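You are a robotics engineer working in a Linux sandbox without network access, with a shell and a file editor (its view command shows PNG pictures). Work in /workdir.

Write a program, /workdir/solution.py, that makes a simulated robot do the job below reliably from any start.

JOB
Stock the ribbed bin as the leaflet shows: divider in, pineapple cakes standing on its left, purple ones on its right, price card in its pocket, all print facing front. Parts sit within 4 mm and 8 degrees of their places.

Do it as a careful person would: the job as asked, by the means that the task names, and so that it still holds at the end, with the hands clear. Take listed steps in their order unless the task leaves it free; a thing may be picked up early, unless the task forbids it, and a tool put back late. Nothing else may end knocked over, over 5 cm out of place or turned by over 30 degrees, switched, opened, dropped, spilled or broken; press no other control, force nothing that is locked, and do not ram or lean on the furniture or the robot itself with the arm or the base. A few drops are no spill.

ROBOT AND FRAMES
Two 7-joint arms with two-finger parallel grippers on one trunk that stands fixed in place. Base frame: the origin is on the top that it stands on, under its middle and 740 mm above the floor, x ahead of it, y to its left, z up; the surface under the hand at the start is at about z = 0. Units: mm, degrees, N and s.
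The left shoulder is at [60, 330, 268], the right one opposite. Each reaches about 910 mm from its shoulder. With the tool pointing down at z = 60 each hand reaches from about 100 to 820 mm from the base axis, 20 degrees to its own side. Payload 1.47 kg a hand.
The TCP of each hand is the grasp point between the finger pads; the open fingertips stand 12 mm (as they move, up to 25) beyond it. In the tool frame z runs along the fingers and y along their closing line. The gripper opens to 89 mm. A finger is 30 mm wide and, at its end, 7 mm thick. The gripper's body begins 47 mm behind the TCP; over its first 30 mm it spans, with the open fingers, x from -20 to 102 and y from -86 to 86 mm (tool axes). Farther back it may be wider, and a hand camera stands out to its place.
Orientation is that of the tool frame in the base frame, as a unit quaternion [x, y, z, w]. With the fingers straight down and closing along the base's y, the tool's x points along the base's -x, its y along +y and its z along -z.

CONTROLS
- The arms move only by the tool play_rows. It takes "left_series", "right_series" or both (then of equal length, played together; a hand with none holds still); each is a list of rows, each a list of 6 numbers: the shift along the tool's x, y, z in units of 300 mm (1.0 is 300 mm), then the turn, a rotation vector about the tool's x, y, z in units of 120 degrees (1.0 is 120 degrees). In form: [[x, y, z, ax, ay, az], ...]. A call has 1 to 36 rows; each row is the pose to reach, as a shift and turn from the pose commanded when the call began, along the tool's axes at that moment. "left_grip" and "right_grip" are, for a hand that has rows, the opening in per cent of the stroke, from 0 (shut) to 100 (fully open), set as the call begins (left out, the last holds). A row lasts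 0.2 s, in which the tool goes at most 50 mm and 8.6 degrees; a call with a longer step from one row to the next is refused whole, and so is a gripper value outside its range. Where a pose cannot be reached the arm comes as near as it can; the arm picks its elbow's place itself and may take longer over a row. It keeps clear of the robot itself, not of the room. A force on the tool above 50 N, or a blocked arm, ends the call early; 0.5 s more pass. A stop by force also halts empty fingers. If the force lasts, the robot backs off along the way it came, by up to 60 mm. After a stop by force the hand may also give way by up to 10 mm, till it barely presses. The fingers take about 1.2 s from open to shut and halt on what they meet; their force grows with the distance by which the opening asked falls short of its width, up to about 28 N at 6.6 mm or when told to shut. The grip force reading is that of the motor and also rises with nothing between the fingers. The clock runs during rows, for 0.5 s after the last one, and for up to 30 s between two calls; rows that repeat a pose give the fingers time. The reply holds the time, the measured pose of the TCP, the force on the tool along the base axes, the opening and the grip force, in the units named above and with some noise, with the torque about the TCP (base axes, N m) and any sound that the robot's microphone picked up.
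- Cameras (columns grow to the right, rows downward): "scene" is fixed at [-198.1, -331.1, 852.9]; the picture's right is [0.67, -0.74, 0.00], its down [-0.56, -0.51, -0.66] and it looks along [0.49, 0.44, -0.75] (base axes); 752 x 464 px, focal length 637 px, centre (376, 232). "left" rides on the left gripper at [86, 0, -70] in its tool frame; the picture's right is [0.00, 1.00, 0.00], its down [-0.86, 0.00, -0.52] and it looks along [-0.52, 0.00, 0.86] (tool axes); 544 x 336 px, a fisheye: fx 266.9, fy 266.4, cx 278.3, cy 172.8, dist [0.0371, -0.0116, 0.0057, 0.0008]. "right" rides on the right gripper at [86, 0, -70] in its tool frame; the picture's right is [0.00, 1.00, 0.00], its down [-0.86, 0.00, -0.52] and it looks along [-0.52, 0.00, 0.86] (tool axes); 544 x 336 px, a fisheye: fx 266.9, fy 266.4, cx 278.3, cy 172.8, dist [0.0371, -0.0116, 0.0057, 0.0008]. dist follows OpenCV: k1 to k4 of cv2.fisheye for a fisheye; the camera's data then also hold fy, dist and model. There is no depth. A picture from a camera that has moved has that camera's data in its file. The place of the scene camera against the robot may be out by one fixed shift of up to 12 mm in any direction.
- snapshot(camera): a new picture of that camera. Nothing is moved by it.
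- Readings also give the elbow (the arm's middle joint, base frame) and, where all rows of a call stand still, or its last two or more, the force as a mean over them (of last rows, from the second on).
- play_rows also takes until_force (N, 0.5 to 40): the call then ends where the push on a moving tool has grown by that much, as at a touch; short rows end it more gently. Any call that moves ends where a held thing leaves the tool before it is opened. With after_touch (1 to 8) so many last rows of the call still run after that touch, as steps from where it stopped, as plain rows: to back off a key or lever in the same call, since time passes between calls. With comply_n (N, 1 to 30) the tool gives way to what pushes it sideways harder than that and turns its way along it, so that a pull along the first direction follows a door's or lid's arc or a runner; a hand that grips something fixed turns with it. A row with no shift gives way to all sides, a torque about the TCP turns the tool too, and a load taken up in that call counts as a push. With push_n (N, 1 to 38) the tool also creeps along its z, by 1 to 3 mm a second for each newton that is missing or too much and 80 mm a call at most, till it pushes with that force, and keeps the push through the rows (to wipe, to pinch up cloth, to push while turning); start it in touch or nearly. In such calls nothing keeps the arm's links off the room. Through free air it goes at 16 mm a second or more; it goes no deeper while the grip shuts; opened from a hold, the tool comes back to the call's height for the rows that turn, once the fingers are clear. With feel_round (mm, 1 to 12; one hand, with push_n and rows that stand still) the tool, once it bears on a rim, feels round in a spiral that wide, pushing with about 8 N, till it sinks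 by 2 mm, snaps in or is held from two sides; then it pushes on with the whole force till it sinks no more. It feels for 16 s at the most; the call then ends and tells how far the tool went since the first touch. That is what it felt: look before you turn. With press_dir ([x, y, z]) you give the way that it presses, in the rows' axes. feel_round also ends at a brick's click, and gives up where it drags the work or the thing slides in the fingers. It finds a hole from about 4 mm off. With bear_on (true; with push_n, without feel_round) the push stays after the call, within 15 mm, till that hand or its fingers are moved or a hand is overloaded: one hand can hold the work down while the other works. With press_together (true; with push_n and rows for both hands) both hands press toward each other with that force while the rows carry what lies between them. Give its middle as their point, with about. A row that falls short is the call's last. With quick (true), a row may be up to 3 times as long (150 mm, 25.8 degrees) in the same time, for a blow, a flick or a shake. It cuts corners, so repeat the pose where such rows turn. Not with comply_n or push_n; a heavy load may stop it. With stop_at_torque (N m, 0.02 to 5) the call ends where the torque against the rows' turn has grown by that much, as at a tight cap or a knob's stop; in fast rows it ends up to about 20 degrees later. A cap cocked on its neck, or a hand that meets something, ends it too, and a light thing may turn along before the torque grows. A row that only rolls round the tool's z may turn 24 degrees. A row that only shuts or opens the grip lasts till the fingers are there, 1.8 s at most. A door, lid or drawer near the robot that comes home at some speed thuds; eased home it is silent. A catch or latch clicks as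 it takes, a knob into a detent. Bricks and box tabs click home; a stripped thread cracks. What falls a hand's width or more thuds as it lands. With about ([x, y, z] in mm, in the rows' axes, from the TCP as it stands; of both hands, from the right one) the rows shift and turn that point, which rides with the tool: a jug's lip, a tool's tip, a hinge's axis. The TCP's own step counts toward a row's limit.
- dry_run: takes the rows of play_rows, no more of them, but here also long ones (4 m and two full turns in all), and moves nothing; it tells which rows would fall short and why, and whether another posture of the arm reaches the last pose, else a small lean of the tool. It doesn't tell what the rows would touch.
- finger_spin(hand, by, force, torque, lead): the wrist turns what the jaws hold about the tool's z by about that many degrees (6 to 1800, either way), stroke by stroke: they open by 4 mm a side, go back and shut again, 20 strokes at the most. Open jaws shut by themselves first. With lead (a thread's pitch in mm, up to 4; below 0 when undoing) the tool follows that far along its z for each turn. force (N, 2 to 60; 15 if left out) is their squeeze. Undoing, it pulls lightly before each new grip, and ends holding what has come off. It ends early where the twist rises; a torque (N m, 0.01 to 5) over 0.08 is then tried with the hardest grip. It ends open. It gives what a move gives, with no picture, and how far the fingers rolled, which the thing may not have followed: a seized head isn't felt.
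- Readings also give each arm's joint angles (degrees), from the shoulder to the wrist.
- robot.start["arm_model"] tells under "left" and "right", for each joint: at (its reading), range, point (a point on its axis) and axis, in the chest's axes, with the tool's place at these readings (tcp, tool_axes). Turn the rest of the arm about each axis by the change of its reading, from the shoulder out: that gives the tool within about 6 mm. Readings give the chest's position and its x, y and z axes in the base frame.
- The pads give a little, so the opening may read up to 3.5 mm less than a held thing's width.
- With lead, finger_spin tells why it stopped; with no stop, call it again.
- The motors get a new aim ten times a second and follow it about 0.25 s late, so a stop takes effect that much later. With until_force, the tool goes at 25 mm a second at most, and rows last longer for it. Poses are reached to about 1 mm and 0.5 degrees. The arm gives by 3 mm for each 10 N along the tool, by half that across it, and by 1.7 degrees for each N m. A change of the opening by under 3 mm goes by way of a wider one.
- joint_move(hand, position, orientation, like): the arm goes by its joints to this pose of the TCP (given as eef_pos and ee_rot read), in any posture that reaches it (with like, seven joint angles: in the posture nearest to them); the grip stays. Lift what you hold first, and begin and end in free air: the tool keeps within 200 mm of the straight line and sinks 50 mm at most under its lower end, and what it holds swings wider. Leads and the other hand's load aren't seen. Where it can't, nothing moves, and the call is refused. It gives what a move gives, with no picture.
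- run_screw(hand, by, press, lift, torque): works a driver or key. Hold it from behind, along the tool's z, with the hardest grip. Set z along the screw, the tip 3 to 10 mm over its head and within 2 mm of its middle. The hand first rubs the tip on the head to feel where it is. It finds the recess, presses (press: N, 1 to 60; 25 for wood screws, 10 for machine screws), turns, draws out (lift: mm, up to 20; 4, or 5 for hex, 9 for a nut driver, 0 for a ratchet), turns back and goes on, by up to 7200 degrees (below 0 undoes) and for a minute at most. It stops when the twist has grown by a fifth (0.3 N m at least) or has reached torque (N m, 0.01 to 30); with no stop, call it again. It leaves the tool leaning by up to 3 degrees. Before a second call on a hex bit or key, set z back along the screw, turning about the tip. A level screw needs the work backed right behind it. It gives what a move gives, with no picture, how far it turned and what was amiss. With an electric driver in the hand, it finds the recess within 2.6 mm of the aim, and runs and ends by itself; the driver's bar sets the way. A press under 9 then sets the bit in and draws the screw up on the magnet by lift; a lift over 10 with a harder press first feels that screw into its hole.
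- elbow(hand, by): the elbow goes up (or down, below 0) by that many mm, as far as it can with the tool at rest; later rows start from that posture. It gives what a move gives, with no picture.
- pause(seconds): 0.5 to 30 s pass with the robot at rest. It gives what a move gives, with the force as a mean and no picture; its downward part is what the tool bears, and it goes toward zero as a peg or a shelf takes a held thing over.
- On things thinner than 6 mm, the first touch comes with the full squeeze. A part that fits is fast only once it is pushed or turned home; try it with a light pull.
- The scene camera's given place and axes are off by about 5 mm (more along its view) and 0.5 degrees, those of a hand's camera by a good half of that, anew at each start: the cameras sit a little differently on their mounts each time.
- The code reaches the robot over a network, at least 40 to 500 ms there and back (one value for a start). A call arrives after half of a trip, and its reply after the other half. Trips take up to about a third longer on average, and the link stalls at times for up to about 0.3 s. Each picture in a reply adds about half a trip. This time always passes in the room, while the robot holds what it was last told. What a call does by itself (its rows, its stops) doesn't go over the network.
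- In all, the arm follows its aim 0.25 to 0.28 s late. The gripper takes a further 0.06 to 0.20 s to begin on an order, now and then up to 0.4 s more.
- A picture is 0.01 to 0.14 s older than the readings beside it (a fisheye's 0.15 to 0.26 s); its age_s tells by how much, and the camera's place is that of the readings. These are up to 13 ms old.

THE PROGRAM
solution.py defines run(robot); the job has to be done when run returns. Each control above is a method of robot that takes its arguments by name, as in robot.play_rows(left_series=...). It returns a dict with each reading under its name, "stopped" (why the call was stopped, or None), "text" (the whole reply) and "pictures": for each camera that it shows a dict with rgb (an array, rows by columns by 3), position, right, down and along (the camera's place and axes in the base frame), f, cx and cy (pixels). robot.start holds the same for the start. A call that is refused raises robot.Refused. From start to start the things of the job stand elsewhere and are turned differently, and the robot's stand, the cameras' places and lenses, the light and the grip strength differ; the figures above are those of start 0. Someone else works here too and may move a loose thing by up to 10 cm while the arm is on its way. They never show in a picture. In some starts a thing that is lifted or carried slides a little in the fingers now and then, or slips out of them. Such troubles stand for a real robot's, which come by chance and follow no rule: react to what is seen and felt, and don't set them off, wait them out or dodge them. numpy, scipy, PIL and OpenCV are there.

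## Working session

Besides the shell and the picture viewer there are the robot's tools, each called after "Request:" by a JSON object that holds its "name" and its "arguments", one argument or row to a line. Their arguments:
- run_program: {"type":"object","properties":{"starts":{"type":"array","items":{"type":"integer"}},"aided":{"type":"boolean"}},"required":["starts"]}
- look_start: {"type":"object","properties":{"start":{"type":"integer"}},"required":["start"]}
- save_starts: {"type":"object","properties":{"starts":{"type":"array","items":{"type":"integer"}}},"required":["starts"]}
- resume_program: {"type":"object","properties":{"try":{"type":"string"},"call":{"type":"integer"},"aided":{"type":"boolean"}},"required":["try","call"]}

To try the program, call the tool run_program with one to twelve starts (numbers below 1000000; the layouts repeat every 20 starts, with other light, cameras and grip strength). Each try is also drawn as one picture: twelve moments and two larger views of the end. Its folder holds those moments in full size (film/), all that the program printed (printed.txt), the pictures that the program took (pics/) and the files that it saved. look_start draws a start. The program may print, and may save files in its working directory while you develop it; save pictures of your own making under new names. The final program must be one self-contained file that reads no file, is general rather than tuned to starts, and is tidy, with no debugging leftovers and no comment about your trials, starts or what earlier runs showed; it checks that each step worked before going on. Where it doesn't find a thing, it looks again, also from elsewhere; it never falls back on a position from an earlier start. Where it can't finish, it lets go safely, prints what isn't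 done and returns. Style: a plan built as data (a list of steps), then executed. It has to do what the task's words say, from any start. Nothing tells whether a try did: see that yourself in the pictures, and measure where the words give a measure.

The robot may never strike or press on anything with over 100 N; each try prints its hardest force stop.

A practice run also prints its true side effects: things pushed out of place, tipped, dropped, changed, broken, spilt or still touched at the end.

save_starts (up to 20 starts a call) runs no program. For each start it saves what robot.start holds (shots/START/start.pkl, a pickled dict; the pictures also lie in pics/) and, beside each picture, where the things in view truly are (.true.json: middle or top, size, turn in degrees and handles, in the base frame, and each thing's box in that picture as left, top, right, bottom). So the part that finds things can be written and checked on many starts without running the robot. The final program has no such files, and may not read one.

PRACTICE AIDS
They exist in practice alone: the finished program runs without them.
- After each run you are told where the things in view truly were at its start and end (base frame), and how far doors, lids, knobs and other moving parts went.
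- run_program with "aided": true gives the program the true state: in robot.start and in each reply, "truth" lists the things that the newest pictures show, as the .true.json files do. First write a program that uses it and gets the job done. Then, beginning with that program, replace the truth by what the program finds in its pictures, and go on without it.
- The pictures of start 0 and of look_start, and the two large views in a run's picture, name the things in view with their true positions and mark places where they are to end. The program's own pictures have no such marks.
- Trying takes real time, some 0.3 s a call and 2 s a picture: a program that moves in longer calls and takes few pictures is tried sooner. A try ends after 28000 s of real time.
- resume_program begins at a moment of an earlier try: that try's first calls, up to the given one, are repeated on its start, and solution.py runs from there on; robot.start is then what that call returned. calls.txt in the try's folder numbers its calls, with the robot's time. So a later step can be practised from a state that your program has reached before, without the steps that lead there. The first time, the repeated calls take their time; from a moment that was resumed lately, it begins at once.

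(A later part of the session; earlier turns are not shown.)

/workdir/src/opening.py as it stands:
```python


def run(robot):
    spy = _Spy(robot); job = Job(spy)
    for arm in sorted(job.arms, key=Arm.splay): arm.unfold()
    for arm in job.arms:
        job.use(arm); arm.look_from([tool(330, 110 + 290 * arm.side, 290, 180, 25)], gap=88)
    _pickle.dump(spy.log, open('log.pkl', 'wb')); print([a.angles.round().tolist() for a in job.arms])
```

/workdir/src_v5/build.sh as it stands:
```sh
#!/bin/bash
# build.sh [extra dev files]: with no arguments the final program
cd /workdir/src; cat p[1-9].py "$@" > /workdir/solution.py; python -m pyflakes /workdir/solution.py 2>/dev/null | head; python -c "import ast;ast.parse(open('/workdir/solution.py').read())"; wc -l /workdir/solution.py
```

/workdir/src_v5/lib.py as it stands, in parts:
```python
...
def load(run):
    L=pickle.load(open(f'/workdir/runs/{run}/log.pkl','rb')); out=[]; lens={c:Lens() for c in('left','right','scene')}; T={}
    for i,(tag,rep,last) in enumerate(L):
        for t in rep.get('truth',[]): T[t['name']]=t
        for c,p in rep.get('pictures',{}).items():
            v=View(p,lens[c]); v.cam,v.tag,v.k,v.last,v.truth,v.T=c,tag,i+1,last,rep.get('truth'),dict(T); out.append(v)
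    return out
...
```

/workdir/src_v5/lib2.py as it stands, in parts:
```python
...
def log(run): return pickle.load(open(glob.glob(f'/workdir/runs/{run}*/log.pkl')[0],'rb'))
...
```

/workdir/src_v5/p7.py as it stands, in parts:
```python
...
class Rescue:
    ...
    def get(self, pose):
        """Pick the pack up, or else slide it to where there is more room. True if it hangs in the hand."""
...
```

```bash
cd /workdir/src && ./build.sh spy.py opening.py && cat spy.py pr.sh shelf.py
```

```text
1729 /workdir/solution.py


# ================================================================ development only
import pickle as _pickle, sys as _sys, traceback as _tb, time as _time
_run = run
class _Spy:
    def __init__(s, robot): s._r, s.log, s.start, s.Refused = robot, [('start', '', {}, robot.start)], robot.start, robot.Refused
    def __getattr__(s, name):
        def call(**kw):
            f, tag = _sys._getframe(1), []
            while f.f_code.co_name not in ('run', '<module>'): tag.insert(0, f.f_code.co_name); f = f.f_back
            tag = '.'.join(t for t in tag if t not in ('attempt', 'deliver', 'g', '<genexpr>', '<listcomp>', 'survey'))
            try: r = getattr(s._r, name)(**kw)
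            except s.Refused as e:
                s.log.append((name, tag, kw, {'refused': str(e)})); print('   #%d %s REFUSED %s' % (len(s.log) - 1, tag, str(e)[:90])); raise
            s.log.append((name, tag, kw, r)); n = len(s.log) - 1
            if name == 'dry_run':
                if 'fall short' in r['text']: print('   #%d %s %s' % (n, tag, r['text'][:190]))
            elif name != 'snapshot':
                h = kw.get('hand') or ('left' if 'left_series' in kw else 'right'); st = r['stopped'] or ''
                if 'leant' in r['text']: print('   #%d %s LEANT %s' % (n, tag, [l for l in r['text'].split('\n') if 'leant' in l]))
                if st and 'changed' not in st or 'push_n' in kw or 'out of reach' in r['text']: print('   #%d %s t=%.0f at %s STOP %s %s' % (n, tag, r['time'], r[h + '_eef_pos'], st[:70], [l[:120] for l in r['text'].split('\n') if 'out of reach' in l]))
            return r
        return call
def _trace(cls, name, text):
    f = getattr(cls, name)
    def g(*a, **k):
        r = f(*a, **k); t = text(r, *a)
        if t: print('   ', t)
        return r
    setattr(cls, name, g)
def _p(pose): return np.round([*pose[:3, 3], yaw_of(pose)], 1).tolist()
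_trace(Holder, 'take_stock', lambda r, h, v: 'stock %s %s: ' % (h.name, _p(h.pose)) + ' '.join('%s%s(%.0f,%.1f|%.1f)' % (p.name[:2], "'" * int(abs(yaw_of(p.seat)) > 135), *p.seat[:2, 3], p.certainty) for p in h.parts))
_trace(Bin, 'calibrate', lambda r, h, v, p: 'cal %d %.2f %s %s' % (len(v), r, _p(h.pose), np.round(v[0].lens.mount, 1).tolist()))
_trace(Holder, 'follow', lambda r, h, *a: not r and 'LOST SIGHT of ' + h.name)
_trace(Job, 'pick', lambda r, j, p, h, g: 'pick %s %s %s %.0f %.0f -> %s gap %.1f t=%.0f' % (p.name, p.holder and _p(p.pose), h.arm.hand, yaw_of(h.grasp), tilt_of(h.grasp), r, h.arm.gap, h.arm.reply['time']))
_trace(Job, 'measure', lambda r, j, p, v: (not r or abs(abs(p.seat[1, 3]) - (54 if p.holder is j.bin else 35)) > .1 and p.name in CAKES) and 'measure %s %s %s' % (p.name, r, _p(p.seat)))
def run(robot):
    spy = _Spy(robot)
    try: _run(spy)
    except Exception: _tb.print_exc(file=_sys.stdout)
    finally:
        _pickle.dump(spy.log, open('log.pkl', 'wb')); print('calls', len(spy.log)); print(' ' * 2300)
def _q(P): return '%s n%s top%s' % (P[:3, 3].round().astype(int).tolist(), P[:3, 0].round(2).tolist(), P[:3, 2].round(2).tolist())
def _g(G): return 'None' if G is None else 'at%s z%s y%s x%s' % (G[:3, 3].round().astype(int).tolist(), *[G[:3, i].round(2).tolist() for i in (2, 1, 0)])
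_trace(Sighting, 'find', lambda r, s, *a: 'sight %d views %s score %.0f' % (len(s.views), _q(r[0]), r[1]))
_trace(Rescue, 'slotted', lambda r, *a: r and 'slotted in ' + r.name)
_trace(Rescue, 'inspect', lambda r, s: 'inspect ' + _g(r))
_trace(Rescue, 'hand_over', lambda r, s, g: 'handed %s gap %.1f' % (_g(r), s.job.arm.gap))
_trace(Rescue, 'stand_up', lambda r, s: 'stood in %s t=%.0f' % (r and r.name, s.job.arm.reply['time']))
def _state(rescue, views, args):
    job = rescue.job
    return dict(name=rescue.part.name, args=args, holders={h.name: h.pose for h in job.holders},
                parts=[(p.name, p.holder.name, p.seat, p.measured) for p in job.parts if p.holder],
                views=[(v.picture, v.lens.table, np.array(v.lens.mount)) for v in views],
                arm=job.arm.hand, reply={k: v for k, v in job.arm.reply.items() if k != 'pictures'})
_cases, _sighting = [], Rescue.sighting
def _keep(rescue, views, *args):
    c = _state(rescue, views, args); log = rescue.job.arm.robot.log
    c['truth'] = next((e[3]['truth'] for e in log[::-1] if e[3].get('truth')), None); c['call'] = len(log) - 1
    _cases.append(c); _pickle.dump(_cases, open('cases.pkl', 'wb')); return _sighting(rescue, views, *args)
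Rescue.sighting = _keep
_trace(Rescue, 'take', lambda r, s, arm, way, gap: r and 'take %s %s tilt %.0f gap %d -> gap %.1f t=%.0f' % (arm.hand, _p(way[1]), tilt_of(way[1]), gap, arm.gap, arm.reply['time']))
_trace(Rescue, 'slide', lambda r, s, arm, way, end: r and 'slide %s %s -> %s tilt %.0f' % (arm.hand, _p(way[0]), _p(way[-1]), tilt_of(way[0])))
_trace(Rescue, 'choices', lambda r, s, P: 'choices rooms %s' % [round(float(c[0]), 1) for c in r] + (' ' + _g(np.linalg.inv(P) @ r[0][2][1]) if r else ''))
#!/bin/bash
# pr.sh NNN [starts]: the unusual lines of the runs
n=$1; shift; cd /workdir/runs
for d in $( [ $# = 0 ] && ls -d ${n}_* || for s in "$@"; do echo ${n}_start$s; done); do echo "== $d: $(grep -c '^Done' $d/printed.txt) done"
grep -v '^====\|^Done\|^ *cal \|-> True gap\|measure [a-z]* True\|^calls' $d/printed.txt | awk '/^ *stock/{if(++n<=3)next}1' | sed 's/pineapple/pine/g; s/Not done:.*//; s/; another posture of the arm reaches the last pose/ +ap/; s/ (1 is at the shoulder)//; s/ hand would fall short//; s/^ */ /' | cut -c1-${W:-150}; done
exec(open('/workdir/src/lib2.py').read())
def fk(m,q):
    T=np.eye(4); out=[]
    for p,a,q0,qq in zip(m['point'],m['axis'],m['at'],q):
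        out.append(carry(T,p)); R=np.eye(4); R[:3,:3]=Rotation.from_rotvec(np.array(a)/np.linalg.norm(a)*(qq-q0),degrees=True).as_matrix(); R[:3,3]=p-R[:3,:3]@p; T=T@R
    out.append(carry(T,m['tcp'])); return np.array(out)+[0,0,268]
for d in sorted(glob.glob(f'/workdir/runs/{sys.argv[1]}*/log.pkl')):
    L=pickle.load(open(d,'rb')); M=L[0][-1]['arm_model']; last=L[0][-1]; rows=[]
    for k,(name,tag,kw,r) in enumerate(L):
        if 'left_eef_pos' not in r: continue
        if name in('joint_move','play_rows'):
            h=kw.get('hand') or ('left' if 'left_series' in kw else 'right')
            q0,q1=np.array(last[h+'_joint angles']),np.array(r[h+'_joint angles'])
            P=np.array([fk(M[h],q0+(q1-q0)*s) for s in np.linspace(0,1,15 if name=='joint_move' else 2)])
            top=P[:,4:7,2].max(1); i=top.argmax(); rows.append((round(top[i]),k,tag,h[0],P[i,4].round().tolist(),round(P[0,4,2]),round(P[-1,4,2])))
        last=r
    print(d.split('/')[-2]); [print('   ',r) for r in sorted(rows,reverse=True)[:int(sys.argv[2])]]
```

Request:
{"name": "run_program", "arguments": {
  "starts": [731,701,700,1000,1010,7,514,1055,1014,1034,305,6]
}}

```text
start 731: the program ran to its end; ended at 30 s after 19 calls; force stops 0; side effects: none; picture: runs/040_start731/film.png
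truly, at the start (base frame, mm): ribbed cake bin middle [230.0, 38.0, 53.0], turned -76.0 degrees; bin divider middle [285.0, 376.0, 52.0], turned -90.0 degrees; sleeved price card middle [285.0, -295.0, 37.0], turned -180.0 degrees; purple yam cake pack middle [197.0, 275.0, 45.0], turned -90.0 degrees; pineapple cake pack middle [241.0, 275.0, 45.0], turned -90.0 degrees; pineapple cake pack middle [285.0, 275.0, 45.0], turned 90.0 degrees; purple yam cake pack middle [329.0, 275.0, 45.0], turned -90.0 degrees; pineapple cake pack middle [373.0, 275.0, 45.0], turned -90.0 degrees; purple yam cake pack middle [197.0, -195.0, 45.0], turned 90.0 degrees; pineapple cake pack middle [241.0, -195.0, 45.0], turned -90.0 degrees; purple yam cake pack middle [285.0, -195.0, 45.0], turned -90.0 degrees; pineapple cake pack middle [329.0, -195.0, 45.0], turned -90.0 degrees; purple yam cake pack middle [373.0, -195.0, 45.0], turned -90.0 degrees; cake display leaflet middle [526.0, 40.0, 133.0], turned -90.0 degrees; blue cake tray middle [285.0, -230.0, 23.0], turned -90.0 degrees; brown cake tray middle [285.0, 310.0, 23.0], turned -90.0 degrees
truly, at the end (base frame, mm): ribbed cake bin middle [230.0, 38.0, 53.0], turned -76.0 degrees; bin divider middle [285.0, 376.0, 52.0], turned -90.0 degrees; sleeved price card middle [285.0, -295.0, 37.0], turned -180.0 degrees; purple yam cake pack middle [197.0, 275.0, 45.0], turned -90.0 degrees; pineapple cake pack middle [241.0, 275.0, 45.0], turned -90.0 degrees; pineapple cake pack middle [285.0, 275.0, 45.0], turned 90.0 degrees; purple yam cake pack middle [329.0, 275.0, 45.0], turned -90.0 degrees; pineapple cake pack middle [373.0, 275.0, 45.0], turned -90.0 degrees; purple yam cake pack middle [197.0, -195.0, 45.0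], turned 90.0 degrees; pineapple cake pack middle [241.0, -195.0, 45.0], turned -90.0 degrees; purple yam cake pack middle [285.0, -195.0, 45.0], turned -90.0 degrees; pineapple cake pack middle [329.0, -195.0, 45.0], turned -90.0 degrees; purple yam cake pack middle [373.0, -195.0, 45.0], turned -90.0 degrees; brown cake tray middle [285.0, 310.0, 23.0], turned -90.0 degrees; blue cake tray middle [285.0, -230.0, 23.0], turned -90.0 degrees
[[-20.0, -28.0, -1.0, 137.0, -0.0, 71.0, -1.0], [-21.0, -64.0, 0.0, 160.0, 10.0, 60.0, -24.0]]

start 701: the program ran to its end; ended at 25 s after 15 calls; force stops 0; side effects: none; picture: runs/040_start701/film.png
truly, at the start (base frame, mm): ribbed cake bin middle [356.0, 127.0, 53.0], turned -95.0 degrees; bin divider middle [382.0, 504.0, 52.0], turned -93.0 degrees; sleeved price card middle [385.0, -195.0, 37.0], turned -180.0 degrees; purple yam cake pack middle [289.0, 407.0, 45.0], turned -93.0 degrees; pineapple cake pack middle [333.0, 405.0, 45.0], turned -93.0 degrees; pineapple cake pack middle [377.0, 403.0, 45.0], turned 87.0 degrees; purple yam cake pack middle [421.0, 401.0, 45.0], turned -93.0 degrees; pineapple cake pack middle [465.0, 399.0, 45.0], turned -93.0 degrees; purple yam cake pack middle [297.0, -95.0, 45.0], turned 90.0 degrees; pineapple cake pack middle [341.0, -95.0, 45.0], turned -90.0 degrees; purple yam cake pack middle [385.0, -95.0, 45.0], turned -90.0 degrees; pineapple cake pack middle [429.0, -95.0, 45.0], turned -90.0 degrees; purple yam cake pack middle [473.0, -95.0, 45.0], turned -90.0 degrees; brown cake tray middle [379.0, 438.0, 23.0], turned -93.0 degrees; cake display leaflet middle [626.0, 140.0, 133.0], turned -90.0 degrees; blue cake tray middle [385.0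, -130.0, 23.0], turned -90.0 degrees
truly, at the end (base frame, mm): ribbed cake bin middle [356.0, 127.0, 53.0], turned -95.0 degrees; bin divider middle [382.0, 504.0, 52.0], turned -93.0 degrees; sleeved price card middle [385.0, -195.0, 37.0], turned -180.0 degrees; purple yam cake pack middle [289.0, 407.0, 45.0], turned -93.0 degrees; pineapple cake pack middle [333.0, 405.0, 45.0], turned -93.0 degrees; pineapple cake pack middle [377.0, 403.0, 45.0], turned 87.0 degrees; purple yam cake pack middle [421.0, 401.0, 45.0], turned -93.0 degrees; pineapple cake pack middle [465.0, 399.0, 45.0], turned -93.0 degrees; purple yam cake pack middle [297.0, -95.0, 45.0], turned 90.0 degrees; pineapple cake pack middle [341.0, -95.0, 45.0], turned -90.0 degrees; purple yam cake pack middle [385.0, -95.0, 45.0], turned -90.0 degrees; pineapple cake pack middle [429.0, -95.0, 45.0], turned -90.0 degrees; purple yam cake pack middle [473.0, -95.0, 45.0], turned -90.0 degrees; brown cake tray middle [379.0, 438.0, 23.0], turned -93.0 degrees; blue cake tray middle [385.0, -130.0, 23.0], turned -90.0 degrees; cake display leaflet middle [626.0, 140.0, 133.0], turned -90.0 degrees
[[-20.0, -28.0, -1.0, 137.0, -0.0, 72.0, -1.0], [-21.0, -64.0, 0.0, 160.0, 10.0, 60.0, -24.0]]

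start 700: the program ran to its end; ended at 28 s after 19 calls; force stops 0; side effects: none; picture: runs/040_start700/film.png
truly, at the start (base frame, mm): ribbed cake bin middle [261.0, 111.0, 53.0], turned -99.0 degrees; bin divider middle [285.0, 426.0, 52.0], turned -90.0 degrees; sleeved price card middle [285.0, -245.0, 37.0], turned -180.0 degrees; purple yam cake pack middle [197.0, 325.0, 45.0], turned -90.0 degrees; pineapple cake pack middle [241.0, 325.0, 45.0], turned -90.0 degrees; pineapple cake pack middle [285.0, 325.0, 45.0], turned 90.0 degrees; purple yam cake pack middle [329.0, 325.0, 45.0], turned -90.0 degrees; pineapple cake pack middle [373.0, 325.0, 45.0], turned -90.0 degrees; purple yam cake pack middle [197.0, -145.0, 45.0], turned 90.0 degrees; pineapple cake pack middle [241.0, -145.0, 45.0], turned -90.0 degrees; purple yam cake pack middle [285.0, -145.0, 45.0], turned -90.0 degrees; pineapple cake pack middle [329.0, -145.0, 45.0], turned -90.0 degrees; purple yam cake pack middle [373.0, -145.0, 45.0], turned -90.0 degrees; cake display leaflet middle [526.0, 90.0, 133.0], turned -90.0 degrees; brown cake tray middle [285.0, 360.0, 23.0], turned -90.0 degrees; blue cake tray middle [285.0, -180.0, 23.0], turned -90.0 degrees
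truly, at the end (base frame, mm): ribbed cake bin middle [261.0, 111.0, 53.0], turned -99.0 degrees; bin divider middle [285.0, 426.0, 52.0], turned -90.0 degrees; sleeved price card middle [285.0, -245.0, 37.0], turned -180.0 degrees; purple yam cake pack middle [197.0, 325.0, 45.0], turned -90.0 degrees; pineapple cake pack middle [241.0, 325.0, 45.0], turned -90.0 degrees; pineapple cake pack middle [285.0, 325.0, 45.0], turned 90.0 degrees; purple yam cake pack middle [329.0, 325.0, 45.0], turned -90.0 degrees; pineapple cake pack middle [373.0, 325.0, 45.0], turned -90.0 degrees; purple yam cake pack middle [197.0, -145.0, 45.0], turned 90.0 degrees; pineapple cake pack middle [241.0, -145.0, 45.0], turned -90.0 degrees; purple yam cake pack middle [285.0, -145.0, 45.0], turned -90.0 degrees; pineapple cake pack middle [329.0, -145.0, 45.0], turned -90.0 degrees; purple yam cake pack middle [373.0, -145.0, 45.0], turned -90.0 degrees; brown cake tray middle [285.0, 360.0, 23.0], turned -90.0 degrees; blue cake tray middle [285.0, -180.0, 23.0], turned -90.0 degrees; cake display leaflet middle [526.0, 90.0, 133.0], turned -90.0 degrees
[[-20.0, -28.0, -1.0, 137.0, -0.0, 72.0, -1.0], [-21.0, -64.0, -0.0, 160.0, 10.0, 60.0, -24.0]]

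start 1000: the program ran to its end; ended at 31 s after 21 calls; force stops 0; side effects: none; picture: runs/040_start1000/film.png
truly, at the start (base frame, mm): ribbed cake bin middle [260.0, 111.0, 53.0], turned -99.0 degrees; bin divider middle [285.0, 426.0, 52.0], turned -90.0 degrees; sleeved price card middle [285.0, -245.0, 37.0], turned -180.0 degrees; purple yam cake pack middle [197.0, 325.0, 45.0], turned -90.0 degrees; pineapple cake pack middle [241.0, 325.0, 45.0], turned -90.0 degrees; pineapple cake pack middle [285.0, 325.0, 45.0], turned 90.0 degrees; purple yam cake pack middle [329.0, 325.0, 45.0], turned -90.0 degrees; pineapple cake pack middle [373.0, 325.0, 45.0], turned -90.0 degrees; purple yam cake pack middle [197.0, -145.0, 45.0], turned 90.0 degrees; pineapple cake pack middle [241.0, -145.0, 45.0], turned -90.0 degrees; purple yam cake pack middle [285.0, -145.0, 45.0], turned -90.0 degrees; pineapple cake pack middle [329.0, -145.0, 45.0], turned -90.0 degrees; purple yam cake pack middle [373.0, -145.0, 45.0], turned -90.0 degrees; cake display leaflet middle [526.0, 90.0, 133.0], turned -90.0 degrees; brown cake tray middle [285.0, 360.0, 23.0], turned -90.0 degrees; blue cake tray middle [285.0, -180.0, 23.0], turned -90.0 degrees
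truly, at the end (base frame, mm): ribbed cake bin middle [260.0, 111.0, 53.0], turned -99.0 degrees; bin divider middle [285.0, 426.0, 52.0], turned -90.0 degrees; sleeved price card middle [285.0, -245.0, 37.0], turned -180.0 degrees; purple yam cake pack middle [197.0, 325.0, 45.0], turned -90.0 degrees; pineapple cake pack middle [241.0, 325.0, 45.0], turned -90.0 degrees; pineapple cake pack middle [285.0, 325.0, 45.0], turned 90.0 degrees; purple yam cake pack middle [329.0, 325.0, 45.0], turned -90.0 degrees; pineapple cake pack middle [373.0, 325.0, 45.0], turned -90.0 degrees; purple yam cake pack middle [197.0, -145.0, 45.0], turned 90.0 degrees; pineapple cake pack middle [241.0, -145.0, 45.0], turned -90.0 degrees; purple yam cake pack middle [285.0, -145.0, 45.0], turned -90.0 degrees; pineapple cake pack middle [329.0, -145.0, 45.0], turned -90.0 degrees; purple yam cake pack middle [373.0, -145.0, 45.0], turned -90.0 degrees; brown cake tray middle [285.0, 360.0, 23.0], turned -90.0 degrees; blue cake tray middle [285.0, -180.0, 23.0], turned -90.0 degrees; cake display leaflet middle [526.0, 90.0, 133.0], turned -90.0 degrees
[[-21.0, -28.0, -0.0, 137.0, -0.0, 72.0, -1.0], [-21.0, -64.0, 0.0, 160.0, 10.0, 60.0, -24.0]]

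start 1010: the program ran to its end; ended at 37 s after 22 calls; force stops 0; side effects: none; picture: runs/040_start1010/film.png
truly, at the start (base frame, mm): ribbed cake bin middle [262.0, 82.0, 53.0], turned -82.0 degrees; bin divider middle [273.0, 459.0, 52.0], turned -88.0 degrees; sleeved price card middle [285.0, -245.0, 37.0], turned -180.0 degrees; purple yam cake pack middle [189.0, 355.0, 45.0], turned -88.0 degrees; pineapple cake pack middle [233.0, 357.0, 45.0], turned -88.0 degrees; pineapple cake pack middle [277.0, 358.0, 45.0], turned 92.0 degrees; purple yam cake pack middle [321.0, 360.0, 45.0], turned -88.0 degrees; pineapple cake pack middle [365.0, 361.0, 45.0], turned -88.0 degrees; purple yam cake pack middle [197.0, -145.0, 45.0], turned 90.0 degrees; pineapple cake pack middle [241.0, -145.0, 45.0], turned -90.0 degrees; purple yam cake pack middle [285.0, -145.0, 45.0], turned -90.0 degrees; pineapple cake pack middle [329.0, -145.0, 45.0], turned -90.0 degrees; purple yam cake pack middle [373.0, -145.0, 45.0], turned -90.0 degrees; cake display leaflet middle [530.0, 79.0, 133.0], turned -91.0 degrees; brown cake tray middle [276.0, 393.0, 23.0], turned -88.0 degrees; blue cake tray middle [285.0, -180.0, 23.0], turned -90.0 degrees
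truly, at the end (base frame, mm): ribbed cake bin middle [262.0, 82.0, 53.0], turned -82.0 degrees; bin divider middle [273.0, 459.0, 52.0], turned -88.0 degrees; sleeved price card middle [285.0, -245.0, 37.0], turned -180.0 degrees; purple yam cake pack middle [189.0, 355.0, 45.0], turned -88.0 degrees; pineapple cake pack middle [233.0, 357.0, 45.0], turned -88.0 degrees; pineapple cake pack middle [277.0, 358.0, 45.0], turned 92.0 degrees; purple yam cake pack middle [321.0, 360.0, 45.0], turned -88.0 degrees; pineapple cake pack middle [365.0, 361.0, 45.0], turned -88.0 degrees; purple yam cake pack middle [197.0, -145.0, 45.0], turned 90.0 degrees; pineapple cake pack middle [241.0, -145.0, 45.0], turned -90.0 degrees; purple yam cake pack middle [285.0, -145.0, 45.0], turned -90.0 degrees; pineapple cake pack middle [329.0, -145.0, 45.0], turned -90.0 degrees; purple yam cake pack middle [373.0, -145.0, 45.0], turned -90.0 degrees; brown cake tray middle [276.0, 393.0, 23.0], turned -88.0 degrees; blue cake tray middle [285.0, -180.0, 23.0], turned -90.0 degrees; cake display leaflet middle [530.0, 79.0, 133.0], turned -91.0 degrees
[[-20.0, -29.0, -0.0, 137.0, -0.0, 72.0, -1.0], [-21.0, -64.0, 0.0, 160.0, 10.0, 60.0, -24.0]]

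start 7: the program ran to its end; ended at 26 s after 17 calls; force stops 0; side effects: none; picture: runs/040_start7/film.png
truly, at the start (base frame, mm): ribbed cake bin middle [333.0, 115.0, 53.0], turned -99.0 degrees; bin divider middle [385.0, 426.0, 52.0], turned -90.0 degrees; sleeved price card middle [385.0, -245.0, 37.0], turned -180.0 degrees; purple yam cake pack middle [297.0, 325.0, 45.0], turned -90.0 degrees; pineapple cake pack middle [341.0, 325.0, 45.0], turned -90.0 degrees; pineapple cake pack middle [385.0, 325.0, 45.0], turned 90.0 degrees; purple yam cake pack middle [429.0, 325.0, 45.0], turned -90.0 degrees; pineapple cake pack middle [473.0, 325.0, 45.0], turned -90.0 degrees; purple yam cake pack middle [297.0, -145.0, 45.0], turned 90.0 degrees; pineapple cake pack middle [341.0, -145.0, 45.0], turned -90.0 degrees; purple yam cake pack middle [385.0, -145.0, 45.0], turned -90.0 degrees; pineapple cake pack middle [429.0, -145.0, 45.0], turned -90.0 degrees; purple yam cake pack middle [473.0, -145.0, 45.0], turned -90.0 degrees; blue cake tray middle [385.0, -180.0, 23.0], turned -90.0 degrees; brown cake tray middle [385.0, 360.0, 23.0], turned -90.0 degrees; cake display leaflet middle [631.0, 101.0, 133.0], turned -91.0 degrees
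truly, at the end (base frame, mm): ribbed cake bin middle [333.0, 115.0, 53.0], turned -99.0 degrees; bin divider middle [385.0, 426.0, 52.0], turned -90.0 degrees; sleeved price card middle [385.0, -245.0, 37.0], turned -180.0 degrees; purple yam cake pack middle [297.0, 325.0, 45.0], turned -90.0 degrees; pineapple cake pack middle [341.0, 325.0, 45.0], turned -90.0 degrees; pineapple cake pack middle [385.0, 325.0, 45.0], turned 90.0 degrees; purple yam cake pack middle [429.0, 325.0, 45.0], turned -90.0 degrees; pineapple cake pack middle [473.0, 325.0, 45.0], turned -90.0 degrees; purple yam cake pack middle [297.0, -145.0, 45.0], turned 90.0 degrees; pineapple cake pack middle [341.0, -145.0, 45.0], turned -90.0 degrees; purple yam cake pack middle [385.0, -145.0, 45.0], turned -90.0 degrees; pineapple cake pack middle [429.0, -145.0, 45.0], turned -90.0 degrees; purple yam cake pack middle [473.0, -145.0, 45.0], turned -90.0 degrees; brown cake tray middle [385.0, 360.0, 23.0], turned -90.0 degrees; blue cake tray middle [385.0, -180.0, 23.0], turned -90.0 degrees
[[-20.0, -28.0, -1.0, 137.0, -0.0, 72.0, -1.0], [-22.0, -64.0, 0.0, 160.0, 11.0, 61.0, -24.0]]

start 514: the program ran to its end; ended at 28 s after 18 calls; force stops 0; side effects: none; picture: runs/040_start514/film.png
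truly, at the start (base frame, mm): ribbed cake bin middle [258.0, 164.0, 53.0], turned -95.0 degrees; bin divider middle [285.0, 476.0, 52.0], turned -90.0 degrees; sleeved price card middle [285.0, -195.0, 37.0], turned -180.0 degrees; purple yam cake pack middle [197.0, 375.0, 45.0], turned -90.0 degrees; pineapple cake pack middle [241.0, 375.0, 45.0], turned -90.0 degrees; pineapple cake pack middle [285.0, 375.0, 45.0], turned 90.0 degrees; purple yam cake pack middle [329.0, 375.0, 45.0], turned -90.0 degrees; pineapple cake pack middle [373.0, 375.0, 45.0], turned -90.0 degrees; purple yam cake pack middle [197.0, -95.0, 45.0], turned 90.0 degrees; pineapple cake pack middle [241.0, -95.0, 45.0], turned -90.0 degrees; purple yam cake pack middle [285.0, -95.0, 45.0], turned -90.0 degrees; pineapple cake pack middle [329.0, -95.0, 45.0], turned -90.0 degrees; purple yam cake pack middle [373.0, -95.0, 45.0], turned -90.0 degrees; cake display leaflet middle [530.0, 118.0, 133.0], turned -89.0 degrees; brown cake tray middle [285.0, 410.0, 23.0], turned -90.0 degrees; blue cake tray middle [285.0, -130.0, 23.0], turned -90.0 degrees
truly, at the end (base frame, mm): ribbed cake bin middle [258.0, 164.0, 53.0], turned -95.0 degrees; bin divider middle [285.0, 476.0, 52.0], turned -90.0 degrees; sleeved price card middle [285.0, -195.0, 37.0], turned -180.0 degrees; purple yam cake pack middle [197.0, 375.0, 45.0], turned -90.0 degrees; pineapple cake pack middle [241.0, 375.0, 45.0], turned -90.0 degrees; pineapple cake pack middle [285.0, 375.0, 45.0], turned 90.0 degrees; purple yam cake pack middle [329.0, 375.0, 45.0], turned -90.0 degrees; pineapple cake pack middle [373.0, 375.0, 45.0], turned -90.0 degrees; purple yam cake pack middle [197.0, -95.0, 45.0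], turned 90.0 degrees; pineapple cake pack middle [241.0, -95.0, 45.0], turned -90.0 degrees; purple yam cake pack middle [285.0, -95.0, 45.0], turned -90.0 degrees; pineapple cake pack middle [329.0, -95.0, 45.0], turned -90.0 degrees; purple yam cake pack middle [373.0, -95.0, 45.0], turned -90.0 degrees; brown cake tray middle [285.0, 410.0, 23.0], turned -90.0 degrees; cake display leaflet middle [530.0, 118.0, 133.0], turned -89.0 degrees; blue cake tray middle [285.0, -130.0, 23.0], turned -90.0 degrees
[[-20.0, -28.0, -1.0, 136.0, -0.0, 72.0, -1.0], [-21.0, -64.0, 0.0, 160.0, 10.0, 60.0, -24.0]]

start 1055: the program ran to its end; ended at 24 s after 16 calls; force stops 0; side effects: none; picture: runs/040_start1055/film.png
truly, at the start (base frame, mm): ribbed cake bin middle [279.0, 190.0, 53.0], turned -102.0 degrees; bin divider middle [335.0, 526.0, 52.0], turned -90.0 degrees; sleeved price card middle [335.0, -145.0, 37.0], turned -180.0 degrees; purple yam cake pack middle [247.0, 425.0, 45.0], turned -90.0 degrees; pineapple cake pack middle [291.0, 425.0, 45.0], turned -90.0 degrees; pineapple cake pack middle [335.0, 425.0, 45.0], turned 90.0 degrees; purple yam cake pack middle [379.0, 425.0, 45.0], turned -90.0 degrees; pineapple cake pack middle [423.0, 425.0, 45.0], turned -90.0 degrees; purple yam cake pack middle [247.0, -45.0, 45.0], turned 90.0 degrees; pineapple cake pack middle [291.0, -45.0, 45.0], turned -90.0 degrees; purple yam cake pack middle [335.0, -45.0, 45.0], turned -90.0 degrees; pineapple cake pack middle [379.0, -45.0, 45.0], turned -90.0 degrees; purple yam cake pack middle [423.0, -45.0, 45.0], turned -90.0 degrees; cake display leaflet middle [576.0, 190.0, 133.0], turned -90.0 degrees; brown cake tray middle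 [335.0, 460.0, 23.0], turned -90.0 degrees; blue cake tray middle [335.0, -80.0, 23.0], turned -90.0 degrees
truly, at the end (base frame, mm): ribbed cake bin middle [279.0, 190.0, 53.0], turned -102.0 degrees; bin divider middle [335.0, 526.0, 52.0], turned -90.0 degrees; sleeved price card middle [335.0, -145.0, 37.0], turned -180.0 degrees; purple yam cake pack middle [247.0, 425.0, 45.0], turned -90.0 degrees; pineapple cake pack middle [291.0, 425.0, 45.0], turned -90.0 degrees; pineapple cake pack middle [335.0, 425.0, 45.0], turned 90.0 degrees; purple yam cake pack middle [379.0, 425.0, 45.0], turned -90.0 degrees; pineapple cake pack middle [423.0, 425.0, 45.0], turned -90.0 degrees; purple yam cake pack middle [247.0, -45.0, 45.0], turned 90.0 degrees; pineapple cake pack middle [291.0, -45.0, 45.0], turned -90.0 degrees; purple yam cake pack middle [335.0, -45.0, 45.0], turned -90.0 degrees; pineapple cake pack middle [379.0, -45.0, 45.0], turned -90.0 degrees; purple yam cake pack middle [423.0, -45.0, 45.0], turned -90.0 degrees; brown cake tray middle [335.0, 460.0, 23.0], turned -90.0 degrees; cake display leaflet middle [576.0, 190.0, 133.0], turned -90.0 degrees
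[[-20.0, -28.0, -1.0, 136.0, -0.0, 72.0, -1.0], [-21.0, -64.0, -0.0, 160.0, 10.0, 61.0, -24.0]]

start 1014: the program ran to its end; ended at 25 s after 16 calls; force stops 0; side effects: none; picture: runs/040_start1014/film.png
truly, at the start (base frame, mm): ribbed cake bin middle [258.0, 164.0, 53.0], turned -95.0 degrees; bin divider middle [285.0, 476.0, 52.0], turned -90.0 degrees; sleeved price card middle [285.0, -195.0, 37.0], turned -180.0 degrees; purple yam cake pack middle [197.0, 375.0, 45.0], turned -90.0 degrees; pineapple cake pack middle [241.0, 375.0, 45.0], turned -90.0 degrees; pineapple cake pack middle [285.0, 375.0, 45.0], turned 90.0 degrees; purple yam cake pack middle [329.0, 375.0, 45.0], turned -90.0 degrees; pineapple cake pack middle [373.0, 375.0, 45.0], turned -90.0 degrees; purple yam cake pack middle [197.0, -95.0, 45.0], turned 90.0 degrees; pineapple cake pack middle [241.0, -95.0, 45.0], turned -90.0 degrees; purple yam cake pack middle [285.0, -95.0, 45.0], turned -90.0 degrees; pineapple cake pack middle [329.0, -95.0, 45.0], turned -90.0 degrees; purple yam cake pack middle [373.0, -95.0, 45.0], turned -90.0 degrees; cake display leaflet middle [530.0, 118.0, 133.0], turned -89.0 degrees; brown cake tray middle [285.0, 410.0, 23.0], turned -90.0 degrees; blue cake tray middle [285.0, -130.0, 23.0], turned -90.0 degrees
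truly, at the end (base frame, mm): ribbed cake bin middle [258.0, 164.0, 53.0], turned -95.0 degrees; bin divider middle [285.0, 476.0, 52.0], turned -90.0 degrees; sleeved price card middle [285.0, -195.0, 37.0], turned -180.0 degrees; purple yam cake pack middle [197.0, 375.0, 45.0], turned -90.0 degrees; pineapple cake pack middle [241.0, 375.0, 45.0], turned -90.0 degrees; pineapple cake pack middle [285.0, 375.0, 45.0], turned 90.0 degrees; purple yam cake pack middle [329.0, 375.0, 45.0], turned -90.0 degrees; pineapple cake pack middle [373.0, 375.0, 45.0], turned -90.0 degrees; purple yam cake pack middle [197.0, -95.0, 45.0], turned 90.0 degrees; pineapple cake pack middle [241.0, -95.0, 45.0], turned -90.0 degrees; purple yam cake pack middle [285.0, -95.0, 45.0], turned -90.0 degrees; pineapple cake pack middle [329.0, -95.0, 45.0], turned -90.0 degrees; purple yam cake pack middle [373.0, -95.0, 45.0], turned -90.0 degrees; brown cake tray middle [285.0, 410.0, 23.0], turned -90.0 degrees; cake display leaflet middle [530.0, 118.0, 133.0], turned -89.0 degrees; blue cake tray middle [285.0, -130.0, 23.0], turned -90.0 degrees
[[-21.0, -28.0, -1.0, 136.0, -0.0, 72.0, -1.0], [-21.0, -64.0, 0.0, 160.0, 10.0, 60.0, -24.0]]

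start 1034: the program ran to its end; ended at 23 s after 16 calls; force stops 0; side effects: none; picture: runs/040_start1034/film.png
truly, at the start (base frame, mm): ribbed cake bin middle [258.0, 164.0, 53.0], turned -95.0 degrees; bin divider middle [285.0, 476.0, 52.0], turned -90.0 degrees; sleeved price card middle [285.0, -195.0, 37.0], turned -180.0 degrees; purple yam cake pack middle [197.0, 375.0, 45.0], turned -90.0 degrees; pineapple cake pack middle [241.0, 375.0, 45.0], turned -90.0 degrees; pineapple cake pack middle [285.0, 375.0, 45.0], turned 90.0 degrees; purple yam cake pack middle [329.0, 375.0, 45.0], turned -90.0 degrees; pineapple cake pack middle [373.0, 375.0, 45.0], turned -90.0 degrees; purple yam cake pack middle [197.0, -95.0, 45.0], turned 90.0 degrees; pineapple cake pack middle [241.0, -95.0, 45.0], turned -90.0 degrees; purple yam cake pack middle [285.0, -95.0, 45.0], turned -90.0 degrees; pineapple cake pack middle [329.0, -95.0, 45.0], turned -90.0 degrees; purple yam cake pack middle [373.0, -95.0, 45.0], turned -90.0 degrees; cake display leaflet middle [530.0, 118.0, 133.0], turned -89.0 degrees; brown cake tray middle [285.0, 410.0, 23.0], turned -90.0 degrees; blue cake tray middle [285.0, -130.0, 23.0], turned -90.0 degrees
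truly, at the end (base frame, mm): ribbed cake bin middle [258.0, 164.0, 53.0], turned -95.0 degrees; bin divider middle [285.0, 476.0, 52.0], turned -90.0 degrees; sleeved price card middle [285.0, -195.0, 37.0], turned -180.0 degrees; purple yam cake pack middle [197.0, 375.0, 45.0], turned -90.0 degrees; pineapple cake pack middle [241.0, 375.0, 45.0], turned -90.0 degrees; pineapple cake pack middle [285.0, 375.0, 45.0], turned 90.0 degrees; purple yam cake pack middle [329.0, 375.0, 45.0], turned -90.0 degrees; pineapple cake pack middle [373.0, 375.0, 45.0], turned -90.0 degrees; purple yam cake pack middle [197.0, -95.0, 45.0], turned 90.0 degrees; pineapple cake pack middle [241.0, -95.0, 45.0], turned -90.0 degrees; purple yam cake pack middle [285.0, -95.0, 45.0], turned -90.0 degrees; pineapple cake pack middle [329.0, -95.0, 45.0], turned -90.0 degrees; purple yam cake pack middle [373.0, -95.0, 45.0], turned -90.0 degrees; brown cake tray middle [285.0, 410.0, 23.0], turned -90.0 degrees; cake display leaflet middle [530.0, 118.0, 133.0], turned -89.0 degrees; blue cake tray middle [285.0, -130.0, 23.0], turned -90.0 degrees
[[-21.0, -28.0, -0.0, 136.0, 0.0, 72.0, -2.0], [-21.0, -64.0, 0.0, 160.0, 10.0, 60.0, -24.0]]

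start 305: the program ran to its end; ended at 28 s after 16 calls; force stops 0; side effects: none; picture: runs/040_start305/film.png
truly, at the start (base frame, mm): ribbed cake bin middle [284.0, 152.0, 53.0], turned -101.0 degrees; bin divider middle [335.0, 476.0, 52.0], turned -90.0 degrees; sleeved price card middle [335.0, -195.0, 37.0], turned -180.0 degrees; purple yam cake pack middle [247.0, 375.0, 45.0], turned -90.0 degrees; pineapple cake pack middle [291.0, 375.0, 45.0], turned -90.0 degrees; pineapple cake pack middle [335.0, 375.0, 45.0], turned 90.0 degrees; purple yam cake pack middle [379.0, 375.0, 45.0], turned -90.0 degrees; pineapple cake pack middle [423.0, 375.0, 45.0], turned -90.0 degrees; purple yam cake pack middle [247.0, -95.0, 45.0], turned 90.0 degrees; pineapple cake pack middle [291.0, -95.0, 45.0], turned -90.0 degrees; purple yam cake pack middle [335.0, -95.0, 45.0], turned -90.0 degrees; pineapple cake pack middle [379.0, -95.0, 45.0], turned -90.0 degrees; purple yam cake pack middle [423.0, -95.0, 45.0], turned -90.0 degrees; cake display leaflet middle [582.0, 154.0, 133.0], turned -91.0 degrees; brown cake tray middle [335.0, 410.0, 23.0], turned -90.0 degrees; blue cake tray middle [335.0, -130.0, 23.0], turned -90.0 degrees
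truly, at the end (base frame, mm): ribbed cake bin middle [284.0, 152.0, 53.0], turned -101.0 degrees; bin divider middle [335.0, 476.0, 52.0], turned -90.0 degrees; sleeved price card middle [335.0, -195.0, 37.0], turned -180.0 degrees; purple yam cake pack middle [247.0, 375.0, 45.0], turned -90.0 degrees; pineapple cake pack middle [291.0, 375.0, 45.0], turned -90.0 degrees; pineapple cake pack middle [335.0, 375.0, 45.0], turned 90.0 degrees; purple yam cake pack middle [379.0, 375.0, 45.0], turned -90.0 degrees; pineapple cake pack middle [423.0, 375.0, 45.0], turned -90.0 degrees; purple yam cake pack middle [247.0, -95.0, 45.0], turned 90.0 degrees; pineapple cake pack middle [291.0, -95.0, 45.0], turned -90.0 degrees; purple yam cake pack middle [335.0, -95.0, 45.0], turned -90.0 degrees; pineapple cake pack middle [379.0, -95.0, 45.0], turned -90.0 degrees; purple yam cake pack middle [423.0, -95.0, 45.0], turned -90.0 degrees; brown cake tray middle [335.0, 410.0, 23.0], turned -90.0 degrees; cake display leaflet middle [582.0, 154.0, 133.0], turned -91.0 degrees; blue cake tray middle [335.0, -130.0, 23.0], turned -90.0 degrees
[[-21.0, -28.0, -1.0, 136.0, 0.0, 72.0, -1.0], [-21.0, -64.0, 0.0, 160.0, 10.0, 60.0, -24.0]]

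start 6: the program ran to its end; ended at 24 s after 15 calls; force stops 0; side effects: none; picture: runs/040_start6/film.png
truly, at the start (base frame, mm): ribbed cake bin middle [347.0, 150.0, 53.0], turned -82.0 degrees; bin divider middle [377.0, 486.0, 52.0], turned -90.0 degrees; sleeved price card middle [376.0, -190.0, 37.0], turned 178.0 degrees; purple yam cake pack middle [288.0, 385.0, 45.0], turned -90.0 degrees; pineapple cake pack middle [332.0, 385.0, 45.0], turned -90.0 degrees; pineapple cake pack middle [376.0, 385.0, 45.0], turned 90.0 degrees; purple yam cake pack middle [420.0, 385.0, 45.0], turned -90.0 degrees; pineapple cake pack middle [464.0, 385.0, 45.0], turned -90.0 degrees; purple yam cake pack middle [291.0, -88.0, 45.0], turned 88.0 degrees; pineapple cake pack middle [335.0, -89.0, 45.0], turned -92.0 degrees; purple yam cake pack middle [379.0, -90.0, 45.0], turned -92.0 degrees; pineapple cake pack middle [423.0, -91.0, 45.0], turned -92.0 degrees; purple yam cake pack middle [467.0, -93.0, 45.0], turned -92.0 degrees; cake display leaflet middle [634.0, 130.0, 133.0], turned -89.0 degrees; brown cake tray middle [377.0, 420.0, 23.0], turned -90.0 degrees; blue cake tray middle [378.0, -125.0, 23.0], turned -92.0 degrees
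truly, at the end (base frame, mm): ribbed cake bin middle [347.0, 150.0, 53.0], turned -82.0 degrees; bin divider middle [377.0, 486.0, 52.0], turned -90.0 degrees; sleeved price card middle [376.0, -190.0, 37.0], turned 178.0 degrees; purple yam cake pack middle [288.0, 385.0, 45.0], turned -90.0 degrees; pineapple cake pack middle [332.0, 385.0, 45.0], turned -90.0 degrees; pineapple cake pack middle [376.0, 385.0, 45.0], turned 90.0 degrees; purple yam cake pack middle [420.0, 385.0, 45.0], turned -90.0 degrees; pineapple cake pack middle [464.0, 385.0, 45.0], turned -90.0 degrees; purple yam cake pack middle [291.0, -88.0, 45.0], turned 88.0 degrees; pineapple cake pack middle [335.0, -89.0, 45.0], turned -92.0 degrees; purple yam cake pack middle [379.0, -90.0, 45.0], turned -92.0 degrees; pineapple cake pack middle [423.0, -91.0, 45.0], turned -92.0 degrees; purple yam cake pack middle [467.0, -93.0, 45.0], turned -92.0 degrees; brown cake tray middle [377.0, 420.0, 23.0], turned -90.0 degrees; blue cake tray middle [378.0, -125.0, 23.0], turned -92.0 degrees
[[-21.0, -28.0, -0.0, 137.0, -0.0, 72.0, -1.0], [-21.0, -63.0, 0.0, 160.0, 10.0, 60.0, -24.0]]
```

```bash
cd /workdir/src && ls ../runs | tail -20 | tr '\n' ' '; for d in ../runs/040_*; do echo $d; grep -v '^ *$' $d/printed.txt | grep -v '^\[\[' | cut -c1-200; done; python shelf.py 040 1; python - <<'E'
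import pickle,glob,numpy as np
for d in sorted(glob.glob('/workdir/runs/040_*/log.pkl')):
    L=pickle.load(open(d,'rb'))
    print(d.split('/')[-2], max(np.linalg.norm(r[h+'_wrist_force']) for _,_,_,r in L if 'left_eef_pos' in r for h in('left','right')).round(1), [r['stopped'] for _,_,_,r in L if r.get('stopped')], [r['refused'][:50] for _,_,_,r in L if 'refused' in r])
E
```

```text
035_start717 035_start718 035_start719 036_start624 036_start638 036_start641 036_start723 036_start731 040_start1000 040_start1010 040_start1014 040_start1034 040_start1055 040_start305 040_start514 040_start6 040_start7 040_start700 040_start701 040_start731 ../runs/040_start1000
../runs/040_start1010
../runs/040_start1014
../runs/040_start1034
../runs/040_start1055
../runs/040_start305
../runs/040_start514
../runs/040_start6
../runs/040_start7
../runs/040_start700
../runs/040_start701
../runs/040_start731
040_start1000
    (568, 1, 'unfold.move', 'r', [330.0, -98.0, 568.0], 568, 527)
040_start1010
    (614, 4, 'unfold.move', 'l', [368.0, 431.0, 614.0], 614, 528)
040_start1014
    (565, 4, 'unfold.move', 'l', [311.0, 377.0, 565.0], 565, 527)
040_start1034
    (531, 4, 'unfold.move', 'l', [321.0, 431.0, 531.0], 531, 527)
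040_start1055
    (518, 14, 'look_from.travel', 'l', [238.0, 469.0, 518.0], 517, 484)
040_start305
    (549, 4, 'unfold.move', 'l', [298.0, 327.0, 549.0], 549, 527)
040_start514
    (606, 3, 'unfold.move', 'r', [434.0, -38.0, 606.0], 606, 527)
040_start6
    (541, 1, 'unfold.move', 'l', [354.0, 451.0, 541.0], 541, 526)
040_start7
    (518, 15, 'look_from.travel', 'l', [244.0, 482.0, 518.0], 517, 484)
040_start700
    (615, 3, 'unfold.move', 'r', [429.0, -82.0, 615.0], 615, 526)
040_start701
    (602, 1, 'unfold.move', 'r', [406.0, -31.0, 602.0], 602, 528)
040_start731
    (617, 4, 'unfold.move', 'l', [375.0, 301.0, 617.0], 617, 527)
040_start1000 1.4 [] []
040_start1010 1.7 [] []
040_start1014 1.6 [] []
040_start1034 1.3 [] []
040_start1055 1.7 [] []
040_start305 1.5 [] []
040_start514 1.4 [] []
040_start6 1.6 [] []
040_start7 1.7 [] []
040_start700 1.4 [] []
040_start701 1.5 [] []
040_start731 1.7 [] []
```

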